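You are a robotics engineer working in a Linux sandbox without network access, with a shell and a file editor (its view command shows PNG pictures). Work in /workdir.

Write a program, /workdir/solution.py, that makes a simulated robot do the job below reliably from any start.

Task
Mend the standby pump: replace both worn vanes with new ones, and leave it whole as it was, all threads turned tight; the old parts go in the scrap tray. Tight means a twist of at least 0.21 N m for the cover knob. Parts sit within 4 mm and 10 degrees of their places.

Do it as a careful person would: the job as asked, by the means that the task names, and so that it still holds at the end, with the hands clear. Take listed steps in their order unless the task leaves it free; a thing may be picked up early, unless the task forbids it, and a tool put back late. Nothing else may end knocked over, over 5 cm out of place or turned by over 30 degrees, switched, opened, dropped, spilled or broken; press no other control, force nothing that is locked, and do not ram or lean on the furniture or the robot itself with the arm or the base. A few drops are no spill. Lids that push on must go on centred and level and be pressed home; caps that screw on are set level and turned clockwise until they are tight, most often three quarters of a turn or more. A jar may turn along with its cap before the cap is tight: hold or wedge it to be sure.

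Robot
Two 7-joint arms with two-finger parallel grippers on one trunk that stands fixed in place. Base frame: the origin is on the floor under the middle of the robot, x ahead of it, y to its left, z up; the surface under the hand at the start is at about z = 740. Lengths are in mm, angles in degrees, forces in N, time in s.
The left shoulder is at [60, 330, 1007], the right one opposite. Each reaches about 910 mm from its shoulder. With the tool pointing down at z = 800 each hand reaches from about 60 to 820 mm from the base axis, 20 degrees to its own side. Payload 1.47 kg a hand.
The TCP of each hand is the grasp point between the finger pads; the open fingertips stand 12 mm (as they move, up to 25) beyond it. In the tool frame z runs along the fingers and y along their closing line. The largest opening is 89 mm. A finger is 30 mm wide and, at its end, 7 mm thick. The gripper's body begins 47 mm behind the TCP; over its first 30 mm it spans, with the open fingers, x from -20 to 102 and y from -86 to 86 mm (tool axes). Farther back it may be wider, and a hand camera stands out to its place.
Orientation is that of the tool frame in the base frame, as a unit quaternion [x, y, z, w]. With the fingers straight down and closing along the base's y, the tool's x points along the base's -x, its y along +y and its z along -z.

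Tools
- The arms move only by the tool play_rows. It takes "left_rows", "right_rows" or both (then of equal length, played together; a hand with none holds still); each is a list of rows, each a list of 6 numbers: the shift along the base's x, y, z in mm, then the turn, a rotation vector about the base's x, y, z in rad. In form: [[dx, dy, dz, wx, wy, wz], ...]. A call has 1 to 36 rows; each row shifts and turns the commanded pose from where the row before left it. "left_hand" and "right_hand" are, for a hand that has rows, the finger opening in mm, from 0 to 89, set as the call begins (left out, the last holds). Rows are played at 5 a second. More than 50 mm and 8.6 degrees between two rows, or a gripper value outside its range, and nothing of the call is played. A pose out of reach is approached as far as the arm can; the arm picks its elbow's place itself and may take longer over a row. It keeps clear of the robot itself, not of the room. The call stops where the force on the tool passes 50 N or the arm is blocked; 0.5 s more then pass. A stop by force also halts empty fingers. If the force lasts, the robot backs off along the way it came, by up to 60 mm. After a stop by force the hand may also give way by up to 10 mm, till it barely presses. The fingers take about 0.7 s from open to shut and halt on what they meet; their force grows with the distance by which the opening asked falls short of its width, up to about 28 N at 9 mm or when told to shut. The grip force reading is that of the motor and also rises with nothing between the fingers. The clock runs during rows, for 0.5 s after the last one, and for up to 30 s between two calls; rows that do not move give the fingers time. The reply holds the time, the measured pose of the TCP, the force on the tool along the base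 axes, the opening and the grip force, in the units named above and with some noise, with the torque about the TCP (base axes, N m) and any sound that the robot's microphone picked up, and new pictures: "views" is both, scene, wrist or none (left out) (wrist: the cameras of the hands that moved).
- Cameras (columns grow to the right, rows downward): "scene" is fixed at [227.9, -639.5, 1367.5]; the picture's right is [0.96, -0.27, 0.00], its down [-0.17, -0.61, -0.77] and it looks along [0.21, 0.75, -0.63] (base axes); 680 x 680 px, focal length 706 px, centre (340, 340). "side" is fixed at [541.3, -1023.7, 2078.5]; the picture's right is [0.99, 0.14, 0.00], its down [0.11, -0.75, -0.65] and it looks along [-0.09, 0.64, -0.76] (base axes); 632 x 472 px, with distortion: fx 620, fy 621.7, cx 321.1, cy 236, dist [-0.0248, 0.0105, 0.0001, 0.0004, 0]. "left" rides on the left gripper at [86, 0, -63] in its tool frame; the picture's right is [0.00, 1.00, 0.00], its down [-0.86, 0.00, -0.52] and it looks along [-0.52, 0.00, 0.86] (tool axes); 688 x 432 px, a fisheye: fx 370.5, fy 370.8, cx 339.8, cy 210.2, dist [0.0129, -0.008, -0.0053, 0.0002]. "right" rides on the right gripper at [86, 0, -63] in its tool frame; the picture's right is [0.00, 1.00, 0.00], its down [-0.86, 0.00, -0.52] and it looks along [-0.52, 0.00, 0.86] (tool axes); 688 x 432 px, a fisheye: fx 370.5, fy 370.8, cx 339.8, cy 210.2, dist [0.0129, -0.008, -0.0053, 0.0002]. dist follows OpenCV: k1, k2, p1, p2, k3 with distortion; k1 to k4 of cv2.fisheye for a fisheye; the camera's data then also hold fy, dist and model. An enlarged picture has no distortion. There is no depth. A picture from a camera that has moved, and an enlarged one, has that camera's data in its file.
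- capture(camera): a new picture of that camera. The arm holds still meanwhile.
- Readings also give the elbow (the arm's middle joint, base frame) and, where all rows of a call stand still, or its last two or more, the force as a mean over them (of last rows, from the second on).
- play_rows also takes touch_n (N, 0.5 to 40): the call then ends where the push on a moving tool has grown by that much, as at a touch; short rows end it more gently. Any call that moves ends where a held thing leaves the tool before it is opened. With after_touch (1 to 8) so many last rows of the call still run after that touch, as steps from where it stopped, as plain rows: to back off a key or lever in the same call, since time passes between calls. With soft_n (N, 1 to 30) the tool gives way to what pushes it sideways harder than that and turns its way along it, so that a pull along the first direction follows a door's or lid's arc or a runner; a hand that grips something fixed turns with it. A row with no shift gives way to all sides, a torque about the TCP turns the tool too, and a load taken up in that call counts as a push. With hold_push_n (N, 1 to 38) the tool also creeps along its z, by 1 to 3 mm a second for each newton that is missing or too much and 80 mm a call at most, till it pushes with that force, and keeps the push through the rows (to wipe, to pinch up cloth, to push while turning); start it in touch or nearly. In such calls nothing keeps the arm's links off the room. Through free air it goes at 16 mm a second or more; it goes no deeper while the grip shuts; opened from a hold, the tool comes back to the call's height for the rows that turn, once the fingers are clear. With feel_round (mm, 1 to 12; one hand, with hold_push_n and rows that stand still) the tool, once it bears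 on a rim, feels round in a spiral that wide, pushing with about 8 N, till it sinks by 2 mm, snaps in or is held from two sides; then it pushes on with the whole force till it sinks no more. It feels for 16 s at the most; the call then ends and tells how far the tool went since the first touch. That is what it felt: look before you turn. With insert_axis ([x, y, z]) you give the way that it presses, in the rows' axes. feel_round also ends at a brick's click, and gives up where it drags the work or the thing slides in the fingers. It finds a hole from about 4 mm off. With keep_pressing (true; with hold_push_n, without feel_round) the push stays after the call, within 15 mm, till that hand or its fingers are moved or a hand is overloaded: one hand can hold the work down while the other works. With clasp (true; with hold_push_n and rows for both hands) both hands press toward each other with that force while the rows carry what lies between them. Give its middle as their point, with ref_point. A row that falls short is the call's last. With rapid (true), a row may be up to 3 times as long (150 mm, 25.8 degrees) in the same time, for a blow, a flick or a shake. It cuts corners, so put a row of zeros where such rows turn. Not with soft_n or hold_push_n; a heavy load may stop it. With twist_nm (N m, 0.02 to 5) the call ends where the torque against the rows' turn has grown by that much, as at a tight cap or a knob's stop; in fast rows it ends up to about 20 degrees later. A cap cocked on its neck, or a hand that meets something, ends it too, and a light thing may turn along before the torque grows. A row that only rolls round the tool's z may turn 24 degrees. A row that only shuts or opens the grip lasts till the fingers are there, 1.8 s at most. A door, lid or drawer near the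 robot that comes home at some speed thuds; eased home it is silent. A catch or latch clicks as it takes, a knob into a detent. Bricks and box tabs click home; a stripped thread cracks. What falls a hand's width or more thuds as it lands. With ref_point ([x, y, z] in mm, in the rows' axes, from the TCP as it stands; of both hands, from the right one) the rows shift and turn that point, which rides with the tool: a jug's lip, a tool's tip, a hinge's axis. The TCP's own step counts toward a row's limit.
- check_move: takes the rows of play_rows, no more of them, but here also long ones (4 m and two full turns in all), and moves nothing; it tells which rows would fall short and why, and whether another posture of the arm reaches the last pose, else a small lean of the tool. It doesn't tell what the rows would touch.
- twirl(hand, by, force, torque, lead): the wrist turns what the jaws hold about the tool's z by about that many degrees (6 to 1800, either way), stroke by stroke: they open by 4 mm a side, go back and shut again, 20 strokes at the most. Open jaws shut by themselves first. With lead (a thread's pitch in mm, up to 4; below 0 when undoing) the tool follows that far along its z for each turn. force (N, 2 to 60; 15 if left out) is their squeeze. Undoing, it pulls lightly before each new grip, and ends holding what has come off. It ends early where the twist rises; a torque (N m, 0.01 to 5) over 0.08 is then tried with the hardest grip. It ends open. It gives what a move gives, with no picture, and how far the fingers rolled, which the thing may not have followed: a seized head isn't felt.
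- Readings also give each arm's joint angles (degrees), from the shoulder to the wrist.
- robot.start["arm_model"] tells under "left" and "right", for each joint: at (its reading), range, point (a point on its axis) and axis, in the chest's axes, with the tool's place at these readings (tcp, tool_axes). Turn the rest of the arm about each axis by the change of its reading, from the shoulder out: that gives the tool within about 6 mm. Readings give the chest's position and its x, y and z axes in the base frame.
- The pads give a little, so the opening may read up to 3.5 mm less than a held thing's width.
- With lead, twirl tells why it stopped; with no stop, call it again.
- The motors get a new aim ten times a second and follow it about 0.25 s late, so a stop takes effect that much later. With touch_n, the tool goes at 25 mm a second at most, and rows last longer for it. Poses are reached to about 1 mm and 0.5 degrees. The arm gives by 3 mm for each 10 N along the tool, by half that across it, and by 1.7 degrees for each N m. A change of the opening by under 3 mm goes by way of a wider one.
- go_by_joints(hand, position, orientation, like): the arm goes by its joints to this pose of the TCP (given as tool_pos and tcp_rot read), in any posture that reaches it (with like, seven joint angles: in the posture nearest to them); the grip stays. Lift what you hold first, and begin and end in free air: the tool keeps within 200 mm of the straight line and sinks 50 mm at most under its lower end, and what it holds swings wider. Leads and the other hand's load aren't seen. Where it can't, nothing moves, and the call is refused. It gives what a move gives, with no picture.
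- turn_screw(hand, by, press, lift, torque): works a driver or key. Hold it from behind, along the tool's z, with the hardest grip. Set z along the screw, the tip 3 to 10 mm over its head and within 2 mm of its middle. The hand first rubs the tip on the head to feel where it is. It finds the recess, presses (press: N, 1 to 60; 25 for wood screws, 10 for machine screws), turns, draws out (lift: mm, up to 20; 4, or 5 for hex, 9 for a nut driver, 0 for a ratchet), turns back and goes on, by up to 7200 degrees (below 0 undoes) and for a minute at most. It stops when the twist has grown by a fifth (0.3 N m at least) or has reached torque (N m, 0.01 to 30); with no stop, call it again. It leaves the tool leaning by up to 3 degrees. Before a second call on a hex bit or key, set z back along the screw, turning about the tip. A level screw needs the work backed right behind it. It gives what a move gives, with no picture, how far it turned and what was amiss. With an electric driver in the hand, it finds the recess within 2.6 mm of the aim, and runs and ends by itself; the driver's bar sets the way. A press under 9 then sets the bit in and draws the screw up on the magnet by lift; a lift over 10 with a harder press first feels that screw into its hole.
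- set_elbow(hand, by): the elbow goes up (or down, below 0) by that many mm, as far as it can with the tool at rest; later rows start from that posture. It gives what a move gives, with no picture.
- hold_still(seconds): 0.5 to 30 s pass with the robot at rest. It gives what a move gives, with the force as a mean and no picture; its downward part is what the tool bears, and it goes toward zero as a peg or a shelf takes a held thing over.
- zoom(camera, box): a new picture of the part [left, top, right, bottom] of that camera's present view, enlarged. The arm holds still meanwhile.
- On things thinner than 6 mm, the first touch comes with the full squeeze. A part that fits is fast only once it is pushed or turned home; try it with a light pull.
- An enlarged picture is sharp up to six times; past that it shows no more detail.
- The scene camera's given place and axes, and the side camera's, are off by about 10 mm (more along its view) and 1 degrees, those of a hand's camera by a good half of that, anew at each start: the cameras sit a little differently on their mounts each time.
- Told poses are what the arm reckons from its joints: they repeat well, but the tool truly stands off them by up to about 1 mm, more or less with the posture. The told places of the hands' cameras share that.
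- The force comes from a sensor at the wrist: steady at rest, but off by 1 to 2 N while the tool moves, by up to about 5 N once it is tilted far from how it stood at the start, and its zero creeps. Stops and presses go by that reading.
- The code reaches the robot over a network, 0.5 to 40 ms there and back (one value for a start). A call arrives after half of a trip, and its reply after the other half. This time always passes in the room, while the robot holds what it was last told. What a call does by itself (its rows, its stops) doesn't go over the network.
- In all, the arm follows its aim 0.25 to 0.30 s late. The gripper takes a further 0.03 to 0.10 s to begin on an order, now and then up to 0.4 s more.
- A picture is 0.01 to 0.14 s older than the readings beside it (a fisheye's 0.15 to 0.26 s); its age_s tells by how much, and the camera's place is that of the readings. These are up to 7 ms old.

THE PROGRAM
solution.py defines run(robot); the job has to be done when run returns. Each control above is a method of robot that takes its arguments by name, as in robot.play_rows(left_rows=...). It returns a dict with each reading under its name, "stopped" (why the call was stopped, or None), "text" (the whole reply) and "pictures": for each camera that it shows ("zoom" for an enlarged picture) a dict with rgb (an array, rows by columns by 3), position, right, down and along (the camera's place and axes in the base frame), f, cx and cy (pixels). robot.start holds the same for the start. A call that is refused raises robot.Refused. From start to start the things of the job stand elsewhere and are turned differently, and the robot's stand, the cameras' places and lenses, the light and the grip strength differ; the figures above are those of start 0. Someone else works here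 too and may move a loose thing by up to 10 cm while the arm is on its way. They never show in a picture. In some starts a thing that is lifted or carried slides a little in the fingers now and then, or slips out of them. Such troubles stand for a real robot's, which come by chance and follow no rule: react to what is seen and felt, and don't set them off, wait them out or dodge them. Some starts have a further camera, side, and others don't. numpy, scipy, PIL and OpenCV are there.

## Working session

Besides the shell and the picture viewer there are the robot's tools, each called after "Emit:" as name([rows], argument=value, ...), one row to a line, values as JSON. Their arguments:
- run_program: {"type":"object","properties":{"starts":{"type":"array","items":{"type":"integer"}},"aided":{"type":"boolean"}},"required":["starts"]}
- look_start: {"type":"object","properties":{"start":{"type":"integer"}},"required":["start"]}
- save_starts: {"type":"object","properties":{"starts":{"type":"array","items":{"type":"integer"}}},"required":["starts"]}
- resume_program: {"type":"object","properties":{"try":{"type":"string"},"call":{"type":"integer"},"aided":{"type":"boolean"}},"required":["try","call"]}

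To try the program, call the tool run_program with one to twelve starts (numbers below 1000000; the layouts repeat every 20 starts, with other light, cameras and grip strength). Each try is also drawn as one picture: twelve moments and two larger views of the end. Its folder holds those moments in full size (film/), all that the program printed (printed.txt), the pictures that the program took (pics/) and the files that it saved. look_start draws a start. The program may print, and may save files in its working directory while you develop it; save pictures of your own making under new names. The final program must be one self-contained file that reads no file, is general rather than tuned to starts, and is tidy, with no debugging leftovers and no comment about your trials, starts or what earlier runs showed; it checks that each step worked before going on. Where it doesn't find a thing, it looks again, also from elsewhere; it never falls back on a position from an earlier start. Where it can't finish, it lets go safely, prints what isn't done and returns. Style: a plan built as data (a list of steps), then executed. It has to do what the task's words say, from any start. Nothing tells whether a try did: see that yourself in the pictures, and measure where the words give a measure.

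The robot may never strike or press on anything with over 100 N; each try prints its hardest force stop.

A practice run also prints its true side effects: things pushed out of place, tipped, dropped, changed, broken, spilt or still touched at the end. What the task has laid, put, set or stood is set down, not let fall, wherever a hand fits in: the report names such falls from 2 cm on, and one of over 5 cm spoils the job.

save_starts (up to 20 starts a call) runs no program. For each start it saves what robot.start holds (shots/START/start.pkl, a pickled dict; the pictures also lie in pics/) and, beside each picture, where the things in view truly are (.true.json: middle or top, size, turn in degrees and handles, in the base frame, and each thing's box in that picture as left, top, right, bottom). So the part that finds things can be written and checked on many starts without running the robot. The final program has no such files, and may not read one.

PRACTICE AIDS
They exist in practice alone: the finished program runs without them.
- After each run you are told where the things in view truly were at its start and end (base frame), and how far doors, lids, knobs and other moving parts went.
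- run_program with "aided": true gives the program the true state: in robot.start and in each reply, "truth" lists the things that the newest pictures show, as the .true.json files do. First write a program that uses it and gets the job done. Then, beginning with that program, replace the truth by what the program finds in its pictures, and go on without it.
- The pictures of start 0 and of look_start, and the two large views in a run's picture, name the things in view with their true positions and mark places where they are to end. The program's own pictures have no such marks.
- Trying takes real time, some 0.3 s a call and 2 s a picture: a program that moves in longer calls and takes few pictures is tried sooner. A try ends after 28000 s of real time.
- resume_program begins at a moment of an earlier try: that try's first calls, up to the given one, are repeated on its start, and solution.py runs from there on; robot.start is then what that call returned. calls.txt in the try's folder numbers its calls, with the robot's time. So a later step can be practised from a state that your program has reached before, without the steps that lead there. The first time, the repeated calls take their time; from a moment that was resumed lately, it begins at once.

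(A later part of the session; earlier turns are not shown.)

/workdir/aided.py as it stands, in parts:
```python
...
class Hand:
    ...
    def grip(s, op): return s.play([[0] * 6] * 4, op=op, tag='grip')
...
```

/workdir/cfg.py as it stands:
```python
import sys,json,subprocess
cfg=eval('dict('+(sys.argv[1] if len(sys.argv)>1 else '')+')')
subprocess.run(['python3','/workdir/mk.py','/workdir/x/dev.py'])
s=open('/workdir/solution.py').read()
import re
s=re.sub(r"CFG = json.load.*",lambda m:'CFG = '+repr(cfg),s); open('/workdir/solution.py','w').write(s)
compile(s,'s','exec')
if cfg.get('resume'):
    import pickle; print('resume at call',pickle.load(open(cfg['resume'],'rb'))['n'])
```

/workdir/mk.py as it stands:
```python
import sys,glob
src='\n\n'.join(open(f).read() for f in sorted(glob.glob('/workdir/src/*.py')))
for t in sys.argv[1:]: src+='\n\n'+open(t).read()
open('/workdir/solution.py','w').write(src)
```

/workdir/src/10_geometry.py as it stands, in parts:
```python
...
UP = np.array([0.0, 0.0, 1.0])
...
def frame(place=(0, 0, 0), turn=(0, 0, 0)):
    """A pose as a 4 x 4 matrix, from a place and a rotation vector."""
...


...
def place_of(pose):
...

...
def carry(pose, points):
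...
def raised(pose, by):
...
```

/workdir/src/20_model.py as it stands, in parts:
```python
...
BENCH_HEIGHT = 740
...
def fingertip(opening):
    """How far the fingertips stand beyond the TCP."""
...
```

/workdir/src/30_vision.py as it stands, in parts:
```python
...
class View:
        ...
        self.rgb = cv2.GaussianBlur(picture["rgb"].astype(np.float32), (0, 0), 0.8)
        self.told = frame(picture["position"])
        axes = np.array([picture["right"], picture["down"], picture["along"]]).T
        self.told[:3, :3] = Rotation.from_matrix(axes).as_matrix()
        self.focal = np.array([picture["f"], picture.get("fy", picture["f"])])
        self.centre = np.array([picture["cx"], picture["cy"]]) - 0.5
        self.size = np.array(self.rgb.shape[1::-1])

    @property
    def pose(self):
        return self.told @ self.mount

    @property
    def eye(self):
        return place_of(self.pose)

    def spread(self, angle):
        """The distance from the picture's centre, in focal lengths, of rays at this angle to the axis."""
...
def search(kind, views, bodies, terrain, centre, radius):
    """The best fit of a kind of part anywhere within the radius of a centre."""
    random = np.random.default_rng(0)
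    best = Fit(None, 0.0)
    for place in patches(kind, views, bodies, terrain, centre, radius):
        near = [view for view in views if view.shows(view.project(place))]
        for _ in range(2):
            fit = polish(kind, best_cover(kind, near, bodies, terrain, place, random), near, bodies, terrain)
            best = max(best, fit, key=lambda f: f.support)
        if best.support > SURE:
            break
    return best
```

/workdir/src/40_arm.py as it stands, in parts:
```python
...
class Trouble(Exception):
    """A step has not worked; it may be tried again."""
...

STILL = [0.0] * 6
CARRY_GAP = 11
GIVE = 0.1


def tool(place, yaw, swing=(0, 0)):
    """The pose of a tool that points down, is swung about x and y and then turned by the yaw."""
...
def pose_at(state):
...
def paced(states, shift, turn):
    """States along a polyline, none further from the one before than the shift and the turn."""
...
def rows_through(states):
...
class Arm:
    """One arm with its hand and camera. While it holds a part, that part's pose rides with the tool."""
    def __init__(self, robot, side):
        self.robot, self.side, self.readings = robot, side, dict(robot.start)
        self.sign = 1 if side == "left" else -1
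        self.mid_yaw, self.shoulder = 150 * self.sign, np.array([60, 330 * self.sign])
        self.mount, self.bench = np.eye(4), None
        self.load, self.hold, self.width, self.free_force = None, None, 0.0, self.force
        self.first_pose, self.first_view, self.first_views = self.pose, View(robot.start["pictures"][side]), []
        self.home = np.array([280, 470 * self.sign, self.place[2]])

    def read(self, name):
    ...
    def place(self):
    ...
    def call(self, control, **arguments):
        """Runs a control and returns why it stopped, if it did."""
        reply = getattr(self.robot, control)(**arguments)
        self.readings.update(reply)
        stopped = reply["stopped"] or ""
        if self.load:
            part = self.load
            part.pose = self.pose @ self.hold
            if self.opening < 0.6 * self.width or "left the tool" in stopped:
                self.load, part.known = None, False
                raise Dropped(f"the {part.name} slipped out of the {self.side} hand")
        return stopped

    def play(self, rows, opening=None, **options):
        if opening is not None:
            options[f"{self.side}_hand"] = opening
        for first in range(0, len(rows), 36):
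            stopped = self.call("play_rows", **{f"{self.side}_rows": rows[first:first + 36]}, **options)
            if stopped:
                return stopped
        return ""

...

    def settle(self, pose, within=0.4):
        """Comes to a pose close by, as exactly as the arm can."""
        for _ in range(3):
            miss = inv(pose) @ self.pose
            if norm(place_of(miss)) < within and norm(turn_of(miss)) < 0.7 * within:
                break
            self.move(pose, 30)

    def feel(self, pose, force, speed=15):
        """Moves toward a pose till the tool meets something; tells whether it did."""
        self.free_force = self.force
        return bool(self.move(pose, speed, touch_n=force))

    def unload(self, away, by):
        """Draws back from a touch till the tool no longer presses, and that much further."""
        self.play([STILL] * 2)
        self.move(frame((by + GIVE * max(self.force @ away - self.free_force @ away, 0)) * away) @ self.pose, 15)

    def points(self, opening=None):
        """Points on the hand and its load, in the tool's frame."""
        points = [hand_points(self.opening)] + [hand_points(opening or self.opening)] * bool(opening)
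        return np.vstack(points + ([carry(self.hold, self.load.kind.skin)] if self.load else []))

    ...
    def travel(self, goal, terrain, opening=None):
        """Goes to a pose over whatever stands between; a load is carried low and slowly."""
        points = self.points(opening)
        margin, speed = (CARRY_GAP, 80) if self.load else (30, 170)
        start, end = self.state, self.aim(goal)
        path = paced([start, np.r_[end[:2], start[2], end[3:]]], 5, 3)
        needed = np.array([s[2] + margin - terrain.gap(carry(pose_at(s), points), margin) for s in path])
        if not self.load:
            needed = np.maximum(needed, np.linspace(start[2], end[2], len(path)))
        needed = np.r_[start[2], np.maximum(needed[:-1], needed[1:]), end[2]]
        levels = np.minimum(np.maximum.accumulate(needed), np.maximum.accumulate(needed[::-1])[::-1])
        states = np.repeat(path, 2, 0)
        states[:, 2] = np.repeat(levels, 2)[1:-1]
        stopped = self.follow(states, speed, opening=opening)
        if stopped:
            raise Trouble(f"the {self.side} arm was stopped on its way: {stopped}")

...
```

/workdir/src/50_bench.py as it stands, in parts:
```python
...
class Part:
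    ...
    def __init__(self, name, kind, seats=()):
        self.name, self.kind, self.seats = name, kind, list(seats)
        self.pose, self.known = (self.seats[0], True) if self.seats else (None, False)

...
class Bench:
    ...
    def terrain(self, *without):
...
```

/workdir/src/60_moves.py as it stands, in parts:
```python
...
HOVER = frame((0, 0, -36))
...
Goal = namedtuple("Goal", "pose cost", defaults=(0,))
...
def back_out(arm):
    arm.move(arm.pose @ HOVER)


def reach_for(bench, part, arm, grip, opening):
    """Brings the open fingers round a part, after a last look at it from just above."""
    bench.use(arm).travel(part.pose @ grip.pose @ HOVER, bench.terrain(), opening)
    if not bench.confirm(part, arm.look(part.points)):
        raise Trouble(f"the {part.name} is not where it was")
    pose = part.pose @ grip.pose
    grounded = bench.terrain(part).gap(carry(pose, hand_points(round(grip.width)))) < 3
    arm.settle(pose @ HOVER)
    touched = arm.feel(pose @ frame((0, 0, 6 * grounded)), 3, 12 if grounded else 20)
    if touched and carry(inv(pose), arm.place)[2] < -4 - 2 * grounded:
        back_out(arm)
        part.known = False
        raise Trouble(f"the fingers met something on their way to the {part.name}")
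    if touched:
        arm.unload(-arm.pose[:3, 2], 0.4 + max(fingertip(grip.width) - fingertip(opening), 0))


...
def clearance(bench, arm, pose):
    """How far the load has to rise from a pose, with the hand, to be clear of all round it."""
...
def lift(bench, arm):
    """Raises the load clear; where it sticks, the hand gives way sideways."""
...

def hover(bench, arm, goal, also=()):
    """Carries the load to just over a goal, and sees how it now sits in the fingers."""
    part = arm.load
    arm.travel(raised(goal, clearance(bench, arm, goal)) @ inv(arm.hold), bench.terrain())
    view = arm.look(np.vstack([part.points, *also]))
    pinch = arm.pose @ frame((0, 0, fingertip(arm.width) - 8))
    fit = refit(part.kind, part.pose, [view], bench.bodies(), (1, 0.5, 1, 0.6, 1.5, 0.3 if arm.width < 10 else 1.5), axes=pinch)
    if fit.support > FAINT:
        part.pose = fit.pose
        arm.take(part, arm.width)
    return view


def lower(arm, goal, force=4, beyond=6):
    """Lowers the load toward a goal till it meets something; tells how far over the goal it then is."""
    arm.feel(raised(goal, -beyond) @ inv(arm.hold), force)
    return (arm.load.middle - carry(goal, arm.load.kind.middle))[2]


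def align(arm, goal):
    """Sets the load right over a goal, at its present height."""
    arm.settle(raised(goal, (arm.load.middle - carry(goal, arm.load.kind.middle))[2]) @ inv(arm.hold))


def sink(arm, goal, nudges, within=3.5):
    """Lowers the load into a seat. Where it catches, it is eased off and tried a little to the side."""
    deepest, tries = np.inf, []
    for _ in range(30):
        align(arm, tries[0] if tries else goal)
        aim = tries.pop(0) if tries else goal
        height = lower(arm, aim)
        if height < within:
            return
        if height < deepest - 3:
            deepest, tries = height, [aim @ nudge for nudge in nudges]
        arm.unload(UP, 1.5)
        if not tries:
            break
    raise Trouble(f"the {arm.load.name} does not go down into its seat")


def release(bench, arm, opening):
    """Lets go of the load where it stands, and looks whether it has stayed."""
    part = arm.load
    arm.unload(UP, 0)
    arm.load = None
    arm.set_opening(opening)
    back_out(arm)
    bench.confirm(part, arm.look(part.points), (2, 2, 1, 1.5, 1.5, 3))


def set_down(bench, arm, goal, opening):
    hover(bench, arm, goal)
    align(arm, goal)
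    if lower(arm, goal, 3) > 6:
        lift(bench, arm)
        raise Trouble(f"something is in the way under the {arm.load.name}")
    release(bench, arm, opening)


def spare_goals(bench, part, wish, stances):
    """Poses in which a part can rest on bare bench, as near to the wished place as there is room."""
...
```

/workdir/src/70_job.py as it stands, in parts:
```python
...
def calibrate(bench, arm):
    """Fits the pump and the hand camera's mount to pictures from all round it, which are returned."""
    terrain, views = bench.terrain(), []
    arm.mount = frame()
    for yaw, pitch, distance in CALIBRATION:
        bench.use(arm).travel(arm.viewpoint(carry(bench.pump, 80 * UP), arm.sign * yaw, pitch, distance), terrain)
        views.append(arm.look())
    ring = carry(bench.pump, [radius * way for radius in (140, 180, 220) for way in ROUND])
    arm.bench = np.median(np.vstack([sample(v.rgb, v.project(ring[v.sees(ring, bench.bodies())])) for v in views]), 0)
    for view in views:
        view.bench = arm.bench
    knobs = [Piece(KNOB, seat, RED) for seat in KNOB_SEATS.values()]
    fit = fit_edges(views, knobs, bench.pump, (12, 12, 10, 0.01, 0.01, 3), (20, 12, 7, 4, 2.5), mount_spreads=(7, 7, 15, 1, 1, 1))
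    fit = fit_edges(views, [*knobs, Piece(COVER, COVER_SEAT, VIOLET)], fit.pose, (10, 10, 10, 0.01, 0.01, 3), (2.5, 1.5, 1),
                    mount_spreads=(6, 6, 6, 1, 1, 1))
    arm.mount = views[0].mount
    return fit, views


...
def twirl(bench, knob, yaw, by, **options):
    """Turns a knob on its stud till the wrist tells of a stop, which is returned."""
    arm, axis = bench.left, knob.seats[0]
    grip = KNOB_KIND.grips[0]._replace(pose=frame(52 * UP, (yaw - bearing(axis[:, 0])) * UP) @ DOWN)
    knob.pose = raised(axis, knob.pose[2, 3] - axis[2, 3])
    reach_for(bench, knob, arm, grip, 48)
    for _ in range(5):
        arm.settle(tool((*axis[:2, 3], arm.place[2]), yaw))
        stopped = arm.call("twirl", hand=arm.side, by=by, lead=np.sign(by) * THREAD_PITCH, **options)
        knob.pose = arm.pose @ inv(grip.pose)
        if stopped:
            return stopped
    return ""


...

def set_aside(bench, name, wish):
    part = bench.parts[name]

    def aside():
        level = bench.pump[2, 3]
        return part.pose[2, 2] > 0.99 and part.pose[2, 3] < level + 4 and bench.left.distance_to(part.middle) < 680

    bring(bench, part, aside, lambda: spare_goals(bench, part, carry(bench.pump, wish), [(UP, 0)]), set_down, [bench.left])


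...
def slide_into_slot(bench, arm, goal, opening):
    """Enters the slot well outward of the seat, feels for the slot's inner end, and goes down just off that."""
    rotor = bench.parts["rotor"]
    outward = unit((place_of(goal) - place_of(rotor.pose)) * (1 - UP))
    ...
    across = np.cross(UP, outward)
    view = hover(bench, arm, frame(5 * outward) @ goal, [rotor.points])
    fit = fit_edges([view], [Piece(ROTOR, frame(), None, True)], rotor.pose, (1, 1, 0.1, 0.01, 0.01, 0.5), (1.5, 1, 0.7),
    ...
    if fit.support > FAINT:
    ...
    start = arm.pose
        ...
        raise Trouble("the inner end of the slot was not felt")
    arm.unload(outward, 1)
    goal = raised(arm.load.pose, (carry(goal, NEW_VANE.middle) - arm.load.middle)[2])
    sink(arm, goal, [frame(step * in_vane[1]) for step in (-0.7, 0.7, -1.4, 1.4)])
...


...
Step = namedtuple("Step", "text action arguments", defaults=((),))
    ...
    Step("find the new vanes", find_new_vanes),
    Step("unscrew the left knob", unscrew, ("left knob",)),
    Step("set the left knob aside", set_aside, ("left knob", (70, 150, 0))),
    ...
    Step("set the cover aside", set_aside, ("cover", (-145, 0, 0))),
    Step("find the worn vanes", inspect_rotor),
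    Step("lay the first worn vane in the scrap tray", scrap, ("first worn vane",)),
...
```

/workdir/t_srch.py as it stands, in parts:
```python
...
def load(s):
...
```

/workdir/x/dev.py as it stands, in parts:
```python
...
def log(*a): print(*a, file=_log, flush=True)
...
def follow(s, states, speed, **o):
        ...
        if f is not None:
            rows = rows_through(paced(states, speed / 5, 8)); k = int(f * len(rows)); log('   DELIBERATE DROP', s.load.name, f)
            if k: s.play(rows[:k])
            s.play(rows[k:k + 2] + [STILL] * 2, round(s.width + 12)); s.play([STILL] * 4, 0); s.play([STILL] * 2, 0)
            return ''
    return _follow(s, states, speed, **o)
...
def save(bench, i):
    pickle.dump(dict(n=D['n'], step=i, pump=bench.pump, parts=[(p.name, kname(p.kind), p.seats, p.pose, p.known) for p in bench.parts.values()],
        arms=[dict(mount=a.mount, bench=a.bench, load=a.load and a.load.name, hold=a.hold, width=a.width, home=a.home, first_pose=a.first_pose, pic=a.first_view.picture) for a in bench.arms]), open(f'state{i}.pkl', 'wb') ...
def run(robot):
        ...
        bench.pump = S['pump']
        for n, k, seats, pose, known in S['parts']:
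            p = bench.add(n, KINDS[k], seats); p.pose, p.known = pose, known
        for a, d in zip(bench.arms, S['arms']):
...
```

```bash
cd /workdir && cut -c17-96 $(ls -d runs/* | tail -1)/log.txt
```

```text
 959.40  150.11    0.00   -0.00    0.50    0.20    1.30   -0.02   -0.08   -0.14 
 959.40  150.26    0.00   -0.00    0.50    0.20    1.40   -0.28   -0.08   -0.14 
 959.40  150.41    0.00   -0.00    0.50    0.20    1.40    0.04   -0.08   -0.14 
 959.40  150.56    0.00   -0.00    0.50    0.20    1.40   -0.11   -0.08   -0.14 
 959.40  150.71    0.00   -0.00    0.50    0.20    1.40   -0.26   -0.08   -0.14 
 959.40  150.86    0.00   -0.00    0.50    0.20    1.40   -0.41   -0.08   -0.14 
 959.40  151.01    0.00   -0.00    0.50    0.20    1.40   -0.09   -0.11   -0.03 
 959.40  151.16    0.00   -0.00    0.50    0.20    1.40   -0.24   -0.11   -0.03 
 959.40  151.31    0.00   -0.00    0.50    0.20    1.40   -0.39   -0.11   -0.03 
 959.40  151.46    0.00   -0.00    0.50    0.20    1.40    0.05   -0.08   -0.14 
 956.40  151.61    0.00   -0.00    0.50    0.20    1.30   -0.10   -0.08   -0.14 
 953.40  151.76    0.00   -0.00    0.10    0.60    0.80   -0.25   -0.08   -0.14 
 950.40  151.91    0.00   -0.00    0.30    0.60    0.70    0.07   -0.08   -0.14 
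 947.40  152.06    0.00   -0.00    0.10    0.60    1.50   -0.08   -0.08   -0.14 
 944.40  152.21    0.00   -0.00    0.20    0.50    1.30   -0.23   -0.06   -0.25 
 941.40  152.36    0.00   -0.00    0.20    0.50    0.80   -0.38   -0.06   -0.25 
 938.40  152.51    0.00   -0.00    0.20    0.40    0.70   -0.06   -0.06   -0.25 
 935.40  152.66    0.00   -0.00    0.10    0.10    1.20   -0.21   -0.06   -0.25 
 938.40  152.66    0.15   -0.00    0.00    0.50    1.30   -0.21   -0.23   -0.14 
 941.40  152.66    0.30   -0.00    0.00    0.90    1.00   -0.21    0.06   -0.03 
 944.40  152.66    0.45   -0.00   -0.20    1.40    1.30   -0.21   -0.09   -0.03 
 947.40  152.66    0.60   -0.00   -0.30    1.10    1.20   -0.21   -0.24   -0.03 
 950.40  152.66    0.75   -0.00   -0.30    1.10    1.10   -0.21    0.17    0.11 
 953.40  152.66    0.90   -0.00   -0.20    1.20    1.00   -0.21    0.05   -0.00 
 956.40  152.66    1.05   -0.00   -0.30    1.20    0.90   -0.21   -0.13    0.11 
 959.40  152.66    1.20   -0.00   -0.20    1.20    0.90   -0.21   -0.25   -0.00 
 960.68  152.87    0.13    0.72   -0.05    0.36    1.32    0.05   -0.18   -0.03 
 959.27  150.34   -1.12    0.81    0.34    0.67    1.43   -0.14   -0.06    0.07 
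 956.78  148.88   -2.21    0.17   -0.21    1.11    1.52   -0.09   -0.08   -0.10 
 956.52  151.61   -3.54    0.88    0.47    0.52    1.68    0.01    0.00    0.00 
 955.04  149.77   -4.45    1.32   -0.44    0.73    0.66    0.07   -0.16   -0.07 
 954.72  150.85   -4.02    2.03   -0.02    0.75    1.48    0.05   -0.11   -0.26 
 956.29  153.84   -6.54    5.06   -0.31    0.31    1.51   -0.15    0.22   -0.17 
 956.82  153.21   -3.63    8.98    0.40    1.15    1.58   -0.03   -0.06    0.06 
 957.53  150.79   -3.63   10.29    0.09    0.92    1.27    0.24    0.02    0.04 
 958.39  152.18   -6.00    8.97    0.17    0.93    1.01   -0.09    0.00   -0.05 
 975.78  137.31   -5.34    8.45    0.60    1.33    0.52    0.07   -0.12   -0.11 
 982.12   71.20   -5.24    9.82    0.33    1.22    0.08    0.07   -0.07   -0.08 
1000.34   31.59   -6.56   11.69    0.35    1.58   -0.14    0.18    0.02   -0.28 
1002.22   12.59   -7.32    9.50    0.77    1.73    0.68   -0.12   -0.07    0.09 
1008.03   51.43   -8.83   12.88    0.92    2.12    0.57   -0.26   -0.13    0.07 
1003.71   29.37   -8.33   14.94    1.07    1.33    0.09    0.17   -0.04    0.23 
 990.29  -12.68   -7.32   16.92    1.45    0.94    0.31   -0.00    0.00   -0.02 
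 999.02  -51.09   -8.75   18.17    0.13    0.93    0.18    0.10   -0.04   -0.28 
```

```bash
cd /workdir
cat > ed.py <<'EOF'
import glob
def sub(f,a,b):
    f=glob.glob(f'/workdir/src/{f}*.py')[0] if not f.endswith('.py') else f
    s=open(f).read(); assert s.count(a)==1,(f,s.count(a),a); open(f,'w').write(s.replace(a,b))
def cut(f,a,b,new=''):
    """replace from the start of a up to (not including) b"""
    f=glob.glob(f'/workdir/src/{f}*.py')[0] if not f.endswith('.py') else f
    s=open(f).read(); assert s.count(a)==1,(f,s.count(a),a); i=s.index(a); j=s.index(b,i+1) if b else len(s); open(f,'w').write(s[:i]+new+s[j:])
EOF
python3 - <<'EOF'
from ed import *
sub('40','GIVE = 0.1\n','')
sub('40','''        self.load, self.hold, self.width, self.free_force = None, None, 0.0, self.force
''','''        self.load, self.hold, self.width, self.aimed = None, None, 0.0, self.state
''')
cut('40','''    @property
    def force(self):''','''    @property
    def opening''')
sub('40','''        self.free_force = self.force
''','')
cut('40','    def unload(self','    def points(self')
cut('40','    def settle(self','    def feel(self','''    def shift(self, by, speed=30):
        return self.move(frame(by) @ pose_at(self.aimed), speed)

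''')
sub('40','''        """Runs a control and returns why it stopped, if it did."""
        reply = getattr(self.robot, control)(**arguments)
        self.readings.update(reply)
''','''        """Runs a control and returns why it stopped, if it did.

        The arm follows its aim in small jumps, so a small miss corrects the reckoned aim only in part."""
        reply = getattr(self.robot, control)(**arguments)
        self.readings.update(reply)
        miss = self.state - self.aimed
        self.aimed = self.aimed + miss * np.clip(abs(miss) / np.repeat((1.2, 0.9), 3), 0.2, 1)
''')
cut('40','    def play(self, rows','    def shift(self','''    def play(self, states, opening=None, **options):
        if opening is not None:
            options[f"{self.side}_hand"] = opening
        for first in range(0, len(states) - 1, 36):
            stretch = states[first:first + 37]
            self.aimed = stretch[-1]
            stopped = self.call("play_rows", **{f"{self.side}_rows": rows_through(stretch)}, **options)
            if stopped:
                return stopped
        return ""

    def set_opening(self, opening):
        self.play([self.aimed] * 5, opening)

    def follow(self, states, speed, **options):
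        states = paced(states, speed / 5, 8)
        return self.play([*states, states[-1], states[-1]], **options)

    def move(self, pose, speed=60, **options):
        return self.follow([self.aimed, self.aim(pose)], speed, **options)

''')
sub('40','STILL = [0.0] * 6\n','')
sub('40','start, end = self.state, self.aim(goal)','start, end = self.aimed, self.aim(goal)')
sub('60','    arm.settle(pose @ HOVER)\n','    arm.move(pose @ HOVER, 30)\n')
sub('60','arm.unload(-arm.pose[:3, 2], 0.4 + max(fingertip(grip.width) - fingertip(opening), 0))','arm.shift(-arm.pose[:3, 2] * max(fingertip(grip.width) - fingertip(opening), 0))')
sub('60','    arm.settle(raised(goal, (arm.load.middle - carry(goal, arm.load.kind.middle))[2]) @ inv(arm.hold))','    arm.move(raised(goal, height_over(arm, goal) + rise) @ inv(arm.hold), 30)')
sub('60','''def align(arm, goal):
    """Sets the load right over a goal, at its present height."""''','''def align(arm, goal, rise=0):
    """Sets the load right over a goal, at its present height or a rise above that."""''')
sub('60','''def lower(arm, goal''','''def height_over(arm, goal):
    return (arm.load.middle - carry(goal, arm.load.kind.middle))[2]


def lower(arm, goal''')
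sub('60','''    return (arm.load.middle - carry(goal, arm.load.kind.middle))[2]


def align''','''    return height_over(arm, goal)


def align''')
cut('60','    deepest, tries = np.inf, []','    raise Trouble(f"the {arm.load.name} does not go down','''    deepest, tries = np.inf, [goal]
    while tries:
        aim = tries.pop(0)
        align(arm, aim)
        height = lower(arm, aim)
        if height < within:
            return
        if height < deepest - 4:
            deepest, tries = height, [aim @ nudge for nudge in nudges]
        arm.shift(3 * UP)
''')
sub('60','def align(arm, goal, rise=0):\n    """Sets the load right over a goal, at its present height or a rise above that."""','def align(arm, goal):\n    """Sets the load right over a goal, at its present height."""')
sub('60',' + rise) @ inv',') @ inv')
sub('60','    arm.unload(UP, 0)\n','')
sub('60','def hover(bench, arm, goal, also=()):','def hover(bench, arm, goal, least=0, also=()):')
sub('60','raised(goal, clearance(bench, arm, goal)) @ inv(arm.hold), bench.terrain())','raised(goal, max(clearance(bench, arm, goal), least)) @ inv(arm.hold), bench.terrain())')
sub('60','''    hover(bench, arm, goal)
    align(arm, goal)
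    if lower(arm, goal, 3) > 6:
        lift(bench, arm)
''','''    hover(bench, arm, goal, 28)
    align(arm, goal)
    if lower(arm, goal, 3) > 6:
        arm.load.spare = []
        lift(bench, arm)
''')
sub('60','''    arm.move(arm.pose @ HOVER)''','''    arm.shift(arm.pose[:3, :3] @ place_of(HOVER), 60)''')
sub('50','''        self.name, self.kind, self.seats = name, kind, list(seats)''','''        self.name, self.kind, self.seats, self.spare = name, kind, list(seats), []''')
sub('70','''        arm.settle(tool((*axis[:2, 3], arm.place[2]), yaw))
''','''        for _ in range(2):
            arm.move(tool((*axis[:2, 3], arm.place[2]), yaw))
''')
sub('70','    arm.unload(outward, 1)\n','    arm.shift(1.0 * outward)\n')
sub('70','frame(5 * outward) @ goal, [rotor.points])','frame(5 * outward) @ goal, also=[rotor.points])')
sub('70','''def set_aside(bench, name, wish):
''','''def choose_place(bench, name, wish):
    part = bench.parts[name]
    part.spare = spare_goals(bench, part, carry(bench.pump, wish), [(UP, 0)])


def set_aside(bench, name):
''')
sub('70','lambda: spare_goals(bench, part, carry(bench.pump, wish), [(UP, 0)]), set_down','lambda: part.spare, set_down')
cut('70','    Step("unscrew the left knob"','    Step("find the worn vanes"','''    Step("choose a place for the left knob", choose_place, ("left knob", (70, 150, 0))),
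    Step("unscrew the left knob", unscrew, ("left knob",)),
    Step("set the left knob aside", set_aside, ("left knob",)),
    Step("choose a place for the right knob", choose_place, ("right knob", (-60, -145, 0))),
    Step("unscrew the right knob", unscrew, ("right knob",)),
    Step("set the right knob aside", set_aside, ("right knob",)),
    Step("choose a place for the cover", choose_place, ("cover", (-145, 0, 0))),
    Step("set the cover aside", set_aside, ("cover",)),
''')
sub('70','''    arm.mount = views[0].mount
    return fit, views''','''    lack = BENCH_HEIGHT - fit.pose[2, 3]
    lack *= abs(lack) < 4.5
    arm.mount = inv(views[0].told) @ raised(views[0].pose, lack)
    for view in views:
        view.mount = arm.mount
    return fit._replace(pose=raised(fit.pose, lack)), views''')
sub('70','''    """Fits the pump and the hand camera's mount to pictures from all round it, which are returned."""''','''    """Fits the pump and the hand camera's mount to pictures from all round it, which are returned.

    The pictures tell heights least well, so the bench keeps its given height if they nearly agree with it."""''')
d='/workdir/x/dev.py'
cut(d,'            rows = rows_through(paced(states','            return \'\'','''            st = list(paced(states, speed / 5, 8)); k = int(f * (len(st) - 1)); log('   DELIBERATE DROP', s.load.name, f)
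            if k: s.play(st[:k + 1])
            st = st[k:k + 3]; s.play(st + st[-1:] * 2, round(s.width + 12)); s.set_opening(0); s.set_opening(0)
''')
sub(d,"p.seats, p.pose, p.known) for p","p.seats, p.pose, p.known, [tuple(g) for g in p.spare]) for p")
sub(d,"for n, k, seats, pose, known in S['parts']:","for n, k, seats, pose, known, spare in S['parts']:")
sub(d,"p.pose, p.known = pose, known","p.pose, p.known, p.spare = pose, known, [Goal(*g) for g in spare]")
EOF
python3 cfg.py "tries=3"
```

```text
(no output)
```

Emit:
run_program(starts=[2,5,12], aided=true)

```text
start 2: the program ran to its end; ended at 570 s after 226 calls; force stops 0; side effects: none; picture: runs/018_start2/film.png
truly, at the start (base frame, mm): pump cover middle [420.0, 10.0, 821.0], turned -90.0 degrees; carbon vane middle [410.0, 260.0, 762.0], turned 0.0 degrees; carbon vane middle [410.0, 200.0, 762.0], turned 0.0 degrees; cover knob middle [420.0, 92.0, 824.0], turned -90.0 degrees; cover knob middle [420.0, -72.0, 824.0], turned -90.0 degrees; scrap tray top [469.0, -253.0, 744.0], turned -88.0 degrees; scrap tray middle [469.0, -253.0, 752.0], turned -88.0 degrees
truly, at the end (base frame, mm): pump cover middle [420.0, 10.0, 821.0], turned -90.0 degrees; carbon vane middle [410.0, 260.0, 762.0], turned 0.0 degrees; carbon vane middle [410.0, 200.0, 762.0], turned 0.0 degrees; cover knob middle [488.0, 158.0, 762.0], turned -89.0 degrees; cover knob middle [251.0, -171.0, 762.0], turned -131.0 degrees; scrap tray top [469.0, -253.0, 744.0], turned -88.0 degrees; scrap tray middle [469.0, -253.0, 752.0], turned -88.0 degrees; tin middle [300.0, -420.0, 749.0], turned -115.0 degrees; loupe middle [390.0, -425.0, 749.0], turned -90.0 degrees; tin middle [480.0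, -415.0, 749.0], turned -81.0 degrees; leaflet middle [748.0, 10.0, 873.0], turned -93.0 degrees
trouble set the right knob aside the right knob is not where it was
trouble set the right knob aside the left hand cannot get a view of [ 253. -172.  762.]
trouble set the right knob aside the left hand cannot get a view of [ 253. -172.  762.]
FAILED set the right knob aside

start 5: the program ran to its end; ended at 603 s after 176 calls; force stops 0; side effects: pump cover is still touched; picture: runs/018_start5/film.png
truly, at the start (base frame, mm): pump cover middle [420.0, 10.0, 821.0], turned -90.0 degrees; carbon vane middle [410.0, 260.0, 762.0], turned 0.0 degrees; carbon vane middle [410.0, 200.0, 762.0], turned 0.0 degrees; cover knob middle [420.0, 92.0, 824.0], turned -90.0 degrees; cover knob middle [420.0, -72.0, 824.0], turned -90.0 degrees; scrap tray top [478.0, -217.0, 744.0], turned -121.0 degrees; scrap tray middle [478.0, -217.0, 752.0], turned -121.0 degrees; tin middle [480.0, -415.0, 749.0], turned -81.0 degrees; loupe middle [390.0, -425.0, 749.0], turned -90.0 degrees; tin middle [300.0, -420.0, 749.0], turned -115.0 degrees; leaflet middle [758.0, -38.0, 873.0], turned -90.0 degrees
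truly, at the end (base frame, mm): pump cover middle [349.0, -160.0, 940.0], turned -99.0 degrees; carbon vane middle [437.0, -12.0, 795.0], turned -45.0 degrees; carbon vane middle [410.0, 260.0, 762.0], turned 0.0 degrees; carbon vane middle [404.0, -11.0, 795.0], turned -136.0 degrees; carbon vane middle [410.0, 200.0, 762.0], turned 0.0 degrees; cover knob middle [489.0, 161.0, 762.0], turned -90.0 degrees; cover knob middle [287.0, -72.0, 762.0], turned -89.0 degrees; worn vane middle [442.0, 27.0, 795.0], turned 45.0 degrees; worn vane middle [398.0, 27.0, 795.0], turned 135.0 degrees; scrap tray top [478.0, -217.0, 744.0], turned -121.0 degrees; scrap tray middle [478.0, -217.0, 752.0], turned -121.0 degrees; tin middle [300.0, -420.0, 749.0], turned -115.0 degrees; loupe middle [390.0, -425.0, 749.0], turned -90.0 degrees; tin middle [480.0, -415.0, 749.0], turned -81.0 degrees
trouble set the cover aside something is in the way under the cover
trouble set the cover aside the cover lies where the fingers cannot get at it
trouble set the cover aside the cover lies where the fingers cannot get at it
FAILED set the cover aside

start 12: the program ran to its end; ended at 703 s after 230 calls; force stops 0; side effects: pump cover on the floor; picture: runs/018_start12/film.png
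truly, at the start (base frame, mm): pump cover middle [470.0, 110.0, 821.0], turned -90.0 degrees; carbon vane middle [460.0, 360.0, 762.0], turned 0.0 degrees; carbon vane middle [460.0, 300.0, 762.0], turned 0.0 degrees; cover knob middle [470.0, 192.0, 824.0], turned -90.0 degrees; cover knob middle [470.0, 28.0, 824.0], turned -90.0 degrees; scrap tray top [435.0, -71.0, 744.0], turned 2.0 degrees; scrap tray middle [435.0, -71.0, 752.0], turned 2.0 degrees; tin middle [350.0, -320.0, 749.0], turned -115.0 degrees; loupe middle [440.0, -325.0, 749.0], turned -90.0 degrees; tin middle [530.0, -315.0, 749.0], turned -81.0 degrees
truly, at the end (base frame, mm): pump cover middle [553.0, -115.0, 32.0], turned 118.0 degrees; carbon vane middle [487.0, 88.0, 795.0], turned -45.0 degrees; carbon vane middle [460.0, 360.0, 762.0], turned 0.0 degrees; carbon vane middle [453.0, 88.0, 795.0], turned -135.0 degrees; carbon vane middle [460.0, 300.0, 762.0], turned 0.0 degrees; cover knob middle [540.0, 260.0, 762.0], turned 118.0 degrees; cover knob middle [351.0, 13.0, 762.0], turned 119.0 degrees; worn vane middle [492.0, 127.0, 795.0], turned 45.0 degrees; worn vane middle [448.0, 127.0, 795.0], turned 135.0 degrees; scrap tray top [435.0, -71.0, 744.0], turned 2.0 degrees; scrap tray middle [435.0, -71.0, 752.0], turned 2.0 degrees; leaflet middle [802.0, 83.0, 873.0], turned -88.0 degrees; tin middle [530.0, -315.0, 749.0], turned -81.0 degrees; loupe middle [440.0, -325.0, 749.0], turned -90.0 degrees; tin middle [350.0, -320.0, 749.0], turned -115.0 degrees; purple ink can middle [850.0, -260.0, 786.0], turned -80.0 degrees
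trouble set the cover aside the cover slipped out of the left hand
trouble set the cover aside the left hand cannot get a view of [ 648.  129. 1032.]
trouble set the cover aside the right hand cannot get a view of [684.  13. 984.]
FAILED set the cover aside
```

```bash
cd /workdir; cat > lg.sh <<'EOF'
#!/bin/bash
# usage: lg.sh run from_step [to_step]
awk -v a="STEP $2 " -v b="STEP ${3:-99} " 'index($0,a)==1{p=1} index($0,b)==1{p=0} p' runs/$1/log.txt | sed -E "s/stopped in row ([0-9]+) \((left|right) hand\): the force on the tool changed.*/TOUCH\1/; s/np.float64//; s/ +/ /g; s/\[ /[/g; s/ \]/]/g; s/-0\.( |\])/0\1/g; s/ \([0-9.]+s\)//" | cut -c1-${W:-170}
EOF
chmod +x lg.sh; ./lg.sh 018_start12 10 | head -60; grep STEP runs/018_start12/log.txt | cut -c1-100
```

```text
STEP 10 choose a place for the cover call 122 real 712s
 #124 t552.6 11 l [333.5 165. 975.9 260. 0.2 0.1] F[0. 0. 0.3] op46.4 
STEP 11 set the cover aside call 125 real 717s
 plan_move cover 2x0 -> NONE
 #127 t555.6 7 l [478.4 164.3 975.8 260. 0.2 0.1] F[0.1 0.2 0.] op46.4 
 plan_move cover 1138x4 -> left w28 o43 c0 pick [469.2 110.7 856. 180.3 0 0.] place [325.2 158.7 806. 180.3 0. 0]
 #131 t559.6 15 l [469.5 110.3 891.8 180.2 -0.2 0.1] F[-0.1 0. 0.3] op42.4 {'left_hand': 43} 
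 refit [13] COVER_KIND sup 0.67 at [469. 110.6 821.3] tilt 0.1 yaw 0.4 | err [-1. 0.6 0.3] true tilt 0 yaw -90.0
 #133 t561.0 3 l [469.5 110.4 891.9 180.2 -0.2 0.1] F[0. 0. 0.2] op42.4 
 #134 t563.8 11 l [469.8 110. 856.5 180.2 -0.2 0.1] F[0. 0.3 0.4] op42.4 {'touch_n': 3} 
 #135 t565.5 4 l [469.5 109.8 856.6 180.3 0.1 -0.1] F[-0.7 1. 2.3] op27.9 {'left_hand': 0} 
 #136 t568.6 12 l [469.2 110.3 906.5 180.3 0 -0.1] F[-0.1 0.1 -4.8] op27.9 {'touch_n': 12} 
 #137 t570.7 16 l [422.1 126.4 866.7 180.3 0.3 -0.3] F[-1.2 0.5 -0.2] op0.0 stopped in row 7 (left hand): the held thing left the tool; the commanded pose is now the meas
TROUBLE the cover slipped out of the left hand
 #139 t574.7 16 l [425.4 147.3 930.9 265.2 0. -8.] F[0. -0.1 -0.2] op0.0 
 #142 t578.7 17 l [440.2 115.7 930.5 150.1 0.4 -8.2] F[-0.3 0.3 -0.1] op0.0 
 #145 t582.7 17 l [403.9 114.8 930.8 35. 0 -8.1] F[0. -0.1 0.1] op0.0 
 polish [14] COVER_KIND sup 0.05 at [422.6 127.3 830.1] tilt 15.4 yaw -3.0 | err [-130.4 242.3 798.1] true tilt 145 yaw 118.0
 polish [15] COVER_KIND sup 0.02 at [469. 110.1 821.] tilt 0.0 yaw 0.5 | err [-84. 225.1 789.] true tilt 145 yaw 118.0
 search [16] COVER_KIND sup 0.00 none
 #148 t585.4 4 l [411.1 69.4 940.6 35.1 0 -8.1] F[-0.1 0.4 0.] op0.0 
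 #151 t589.4 17 l [531.4 76.6 940.7 150. -0.2 -8.2] F[-0.2 -0.1 -0.2] op0.0 
 #154 t593.4 17 l [475.9 181.2 941.3 265.1 -0.1 -8.1] F[0.2 0. 0.1] op0.0 
 polish [17] COVER_KIND sup 0.03 at [421.4 129.1 830.4] tilt 0.0 yaw 0.6 | err [-131.6 244.1 798.4] true tilt 145 yaw 118.0
 polish [18] COVER_KIND sup 0.03 at [469.4 110.5 821.] tilt 0.0 yaw -1.0 | err [-83.6 225.5 789.] true tilt 145 yaw 118.0
 search [19] COVER_KIND sup 0.40 at [648.1 128.6 1032.2] tilt 44.5 yaw -152.0 | err [95.1 243.6 1000.2] true tilt 145 yaw 118.0
 check_move: left hand would fall short: row 2 (row 2: the arm is stretched; short by 46.0 mm and 0.0 degrees; no clear posture reaches the last pose from here; it
 check_move: left hand would fall short: row 2 (row 2: the arm is stretched; short by 133.0 mm and 43.0 degrees; no clear posture reaches the last pose from here)
 check_move: left hand would fall short: row 4 (row 4: the arm is stretched; short by 28.0 mm and 19.0 degrees; no clear posture reaches the last pose from here; i
 check_move: left hand would fall short: row 3 (row 3: the arm is stretched; short by 113.0 mm and 57.0 degrees; no clear posture reaches the last pose from here)
 check_move: left hand would fall short: row 2 (row 2: the arm is stretched; short by 108.0 mm and 17.0 degrees; no clear posture reaches the last pose from here)
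TROUBLE the left hand cannot get a view of [648. 129. 1032.]
 #162 t598.2 5 l [423.2 147.9 930.9 265.1 -0.1 -8.1] F[0. 0.3 -0.2] op0.0 
 #165 t602.2 17 l [440.5 116.3 931. 149.9 0 -8.2] F[0. 0.2 0.] op0.0 
 #168 t606.2 17 l [404.1 114.6 931.2 35. 0.2 -8.1] F[-0.2 -0.1 0.] op0.0 
 polish [20] COVER_KIND sup 0.05 at [423.2 127.4 830.8] tilt 15.7 yaw -1.8 | err [-129.8 242.4 798.8] true tilt 145 yaw 118.0
 polish [21] COVER_KIND sup 0.03 at [469.6 110.9 821.] tilt 0.0 yaw 0.4 | err [-83.4 225.9 789.] true tilt 145 yaw 118.0
 search [22] COVER_KIND sup 0.00 none
 #171 t608.9 4 l [411.3 69.2 940.4 35. 0.2 -8.1] F[-0.3 -0.2 0.] op0.0 
 #174 t612.9 17 l [531.6 76.2 940.5 149.9 -0.1 -8.3] F[-0.1 0. 0.1] op0.0 
 #177 t617.0 17 l [475.5 180.8 941.2 265. -0.1 -7.9] F[-0.1 -0.1 -0.2] op0.0 
 polish [23] COVER_KIND sup 0.02 at [421.5 126.4 830.2] tilt 0.0 yaw 1.9 | err [-131.5 241.4 798.2] true tilt 145 yaw 118.0
 polish [24] COVER_KIND sup 0.03 at [469.5 110.9 821.] tilt 0.0 yaw -1.1 | err [-83.5 225.9 789.] true tilt 145 yaw 118.0
 search [25] COVER_KIND sup 0.12 at [664.2 151.9 973.7] tilt 28.9 yaw -147.7 | err [111.2 266.9 941.7] true tilt 145 yaw 118.0
 #180 t622.6 8 l [365.1 351.1 940.7 265. -0.1 -7.9] F[0. 0.2 -0.1] op0.0 
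 #183 t626.7 17 l [420.3 244.6 941.1 150. -0.2 -8.] F[-0.3 0.2 -0.2] op0.0 
 #186 t630.7 17 l [300.6 239.9 941. 34.9 0.1 -7.8] F[0. 0. 0.] op0.0 
 polish [26] COVER_KIND sup 0.02 at [420.3 127.6 832.4] tilt 0.0 yaw -0.3 | err [-132.7 242.6 800.4] true tilt 145 yaw 118.0
 search [27] COVER_KIND sup 0.59 at [621.9 158.8 994.7] tilt 58.0 yaw 48.1 | err [68.9 273.8 962.7] true tilt 145 yaw 118.0
 #189 t644.9 18 l [576.1 126.9 1172.1 35. -0.1 -7.8] F[-0.2 -0.2 0.2] op0.0 
 check_move: left hand would fall short: row 1, 2 (row 1: joint 1 at its end (1 is at the shoulder); short by 28.0 mm and 33.0 degrees; no clear posture reaches th
 check_move: left hand would fall short: row 1, 2, 3, 4 (row 1: joint 1 at its end (1 is at the shoulder); short by 4.0 mm and 7.0 degrees; another posture of the 
 check_move: left hand would fall short: row 1, 2, 3 (row 1: joint 1 at its end (1 is at the shoulder); short by 16.0 mm and 24.0 degrees; no clear posture reaches
 check_move: left hand would fall short: row 1 (row 1: joint 1 at its end (1 is at the shoulder); short by 36.0 mm and 38.0 degrees; no clear posture reaches the l
 polish [28] COVER_KIND sup 0.03 at [623.5 161. 993.] tilt 57.3 yaw 44.0 | err [70.5 276. 961.] true tilt 145 yaw 118.0
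 #196 t650.1 20 l [302.2 -99.2 939.6 35. -0.2 -7.9] F[0. -0.4 0.1] op0.0 
 check_move: left hand would fall short: row 1, 2 (row 1: joint 1 at its end (1 is at the shoulder); short by 20.0 mm and 20.0 degrees; another posture of the arm 
 #200 t656.9 31 l [366.2 10.4 941.6 264.7 -0.2 -8.] F[0.2 0. -0.2] op0.0 
 #203 t659.5 10 l [422.7 -27.1 941.3 208.2 -0.3 -7.7] F[-0.1 0. -0.3] op0.0 
 search [29] COVER_KIND sup 0.05 at [116.8 -111.5 800.9] tilt 65.2 yaw -125.7 | err [-436.2 3.5 768.9] true tilt 145 yaw 118.0
STEP 0 find the pump and calibrate the hand cameras on it  call 0 real 0s
STEP 1 find the scrap tray  call 30 real 78s
STEP 2 find the vane holder  call 39 real 116s
STEP 3 find the new vanes  call 48 real 157s
STEP 4 choose a place for the left knob  call 66 real 188s
STEP 5 unscrew the left knob  call 69 real 193s
STEP 6 set the left knob aside  call 86 real 449s
STEP 7 choose a place for the right knob  call 94 real 466s
STEP 8 unscrew the right knob  call 97 real 473s
STEP 9 set the right knob aside  call 114 real 693s
STEP 10 choose a place for the cover  call 122 real 712s
STEP 11 set the cover aside  call 125 real 717s
```

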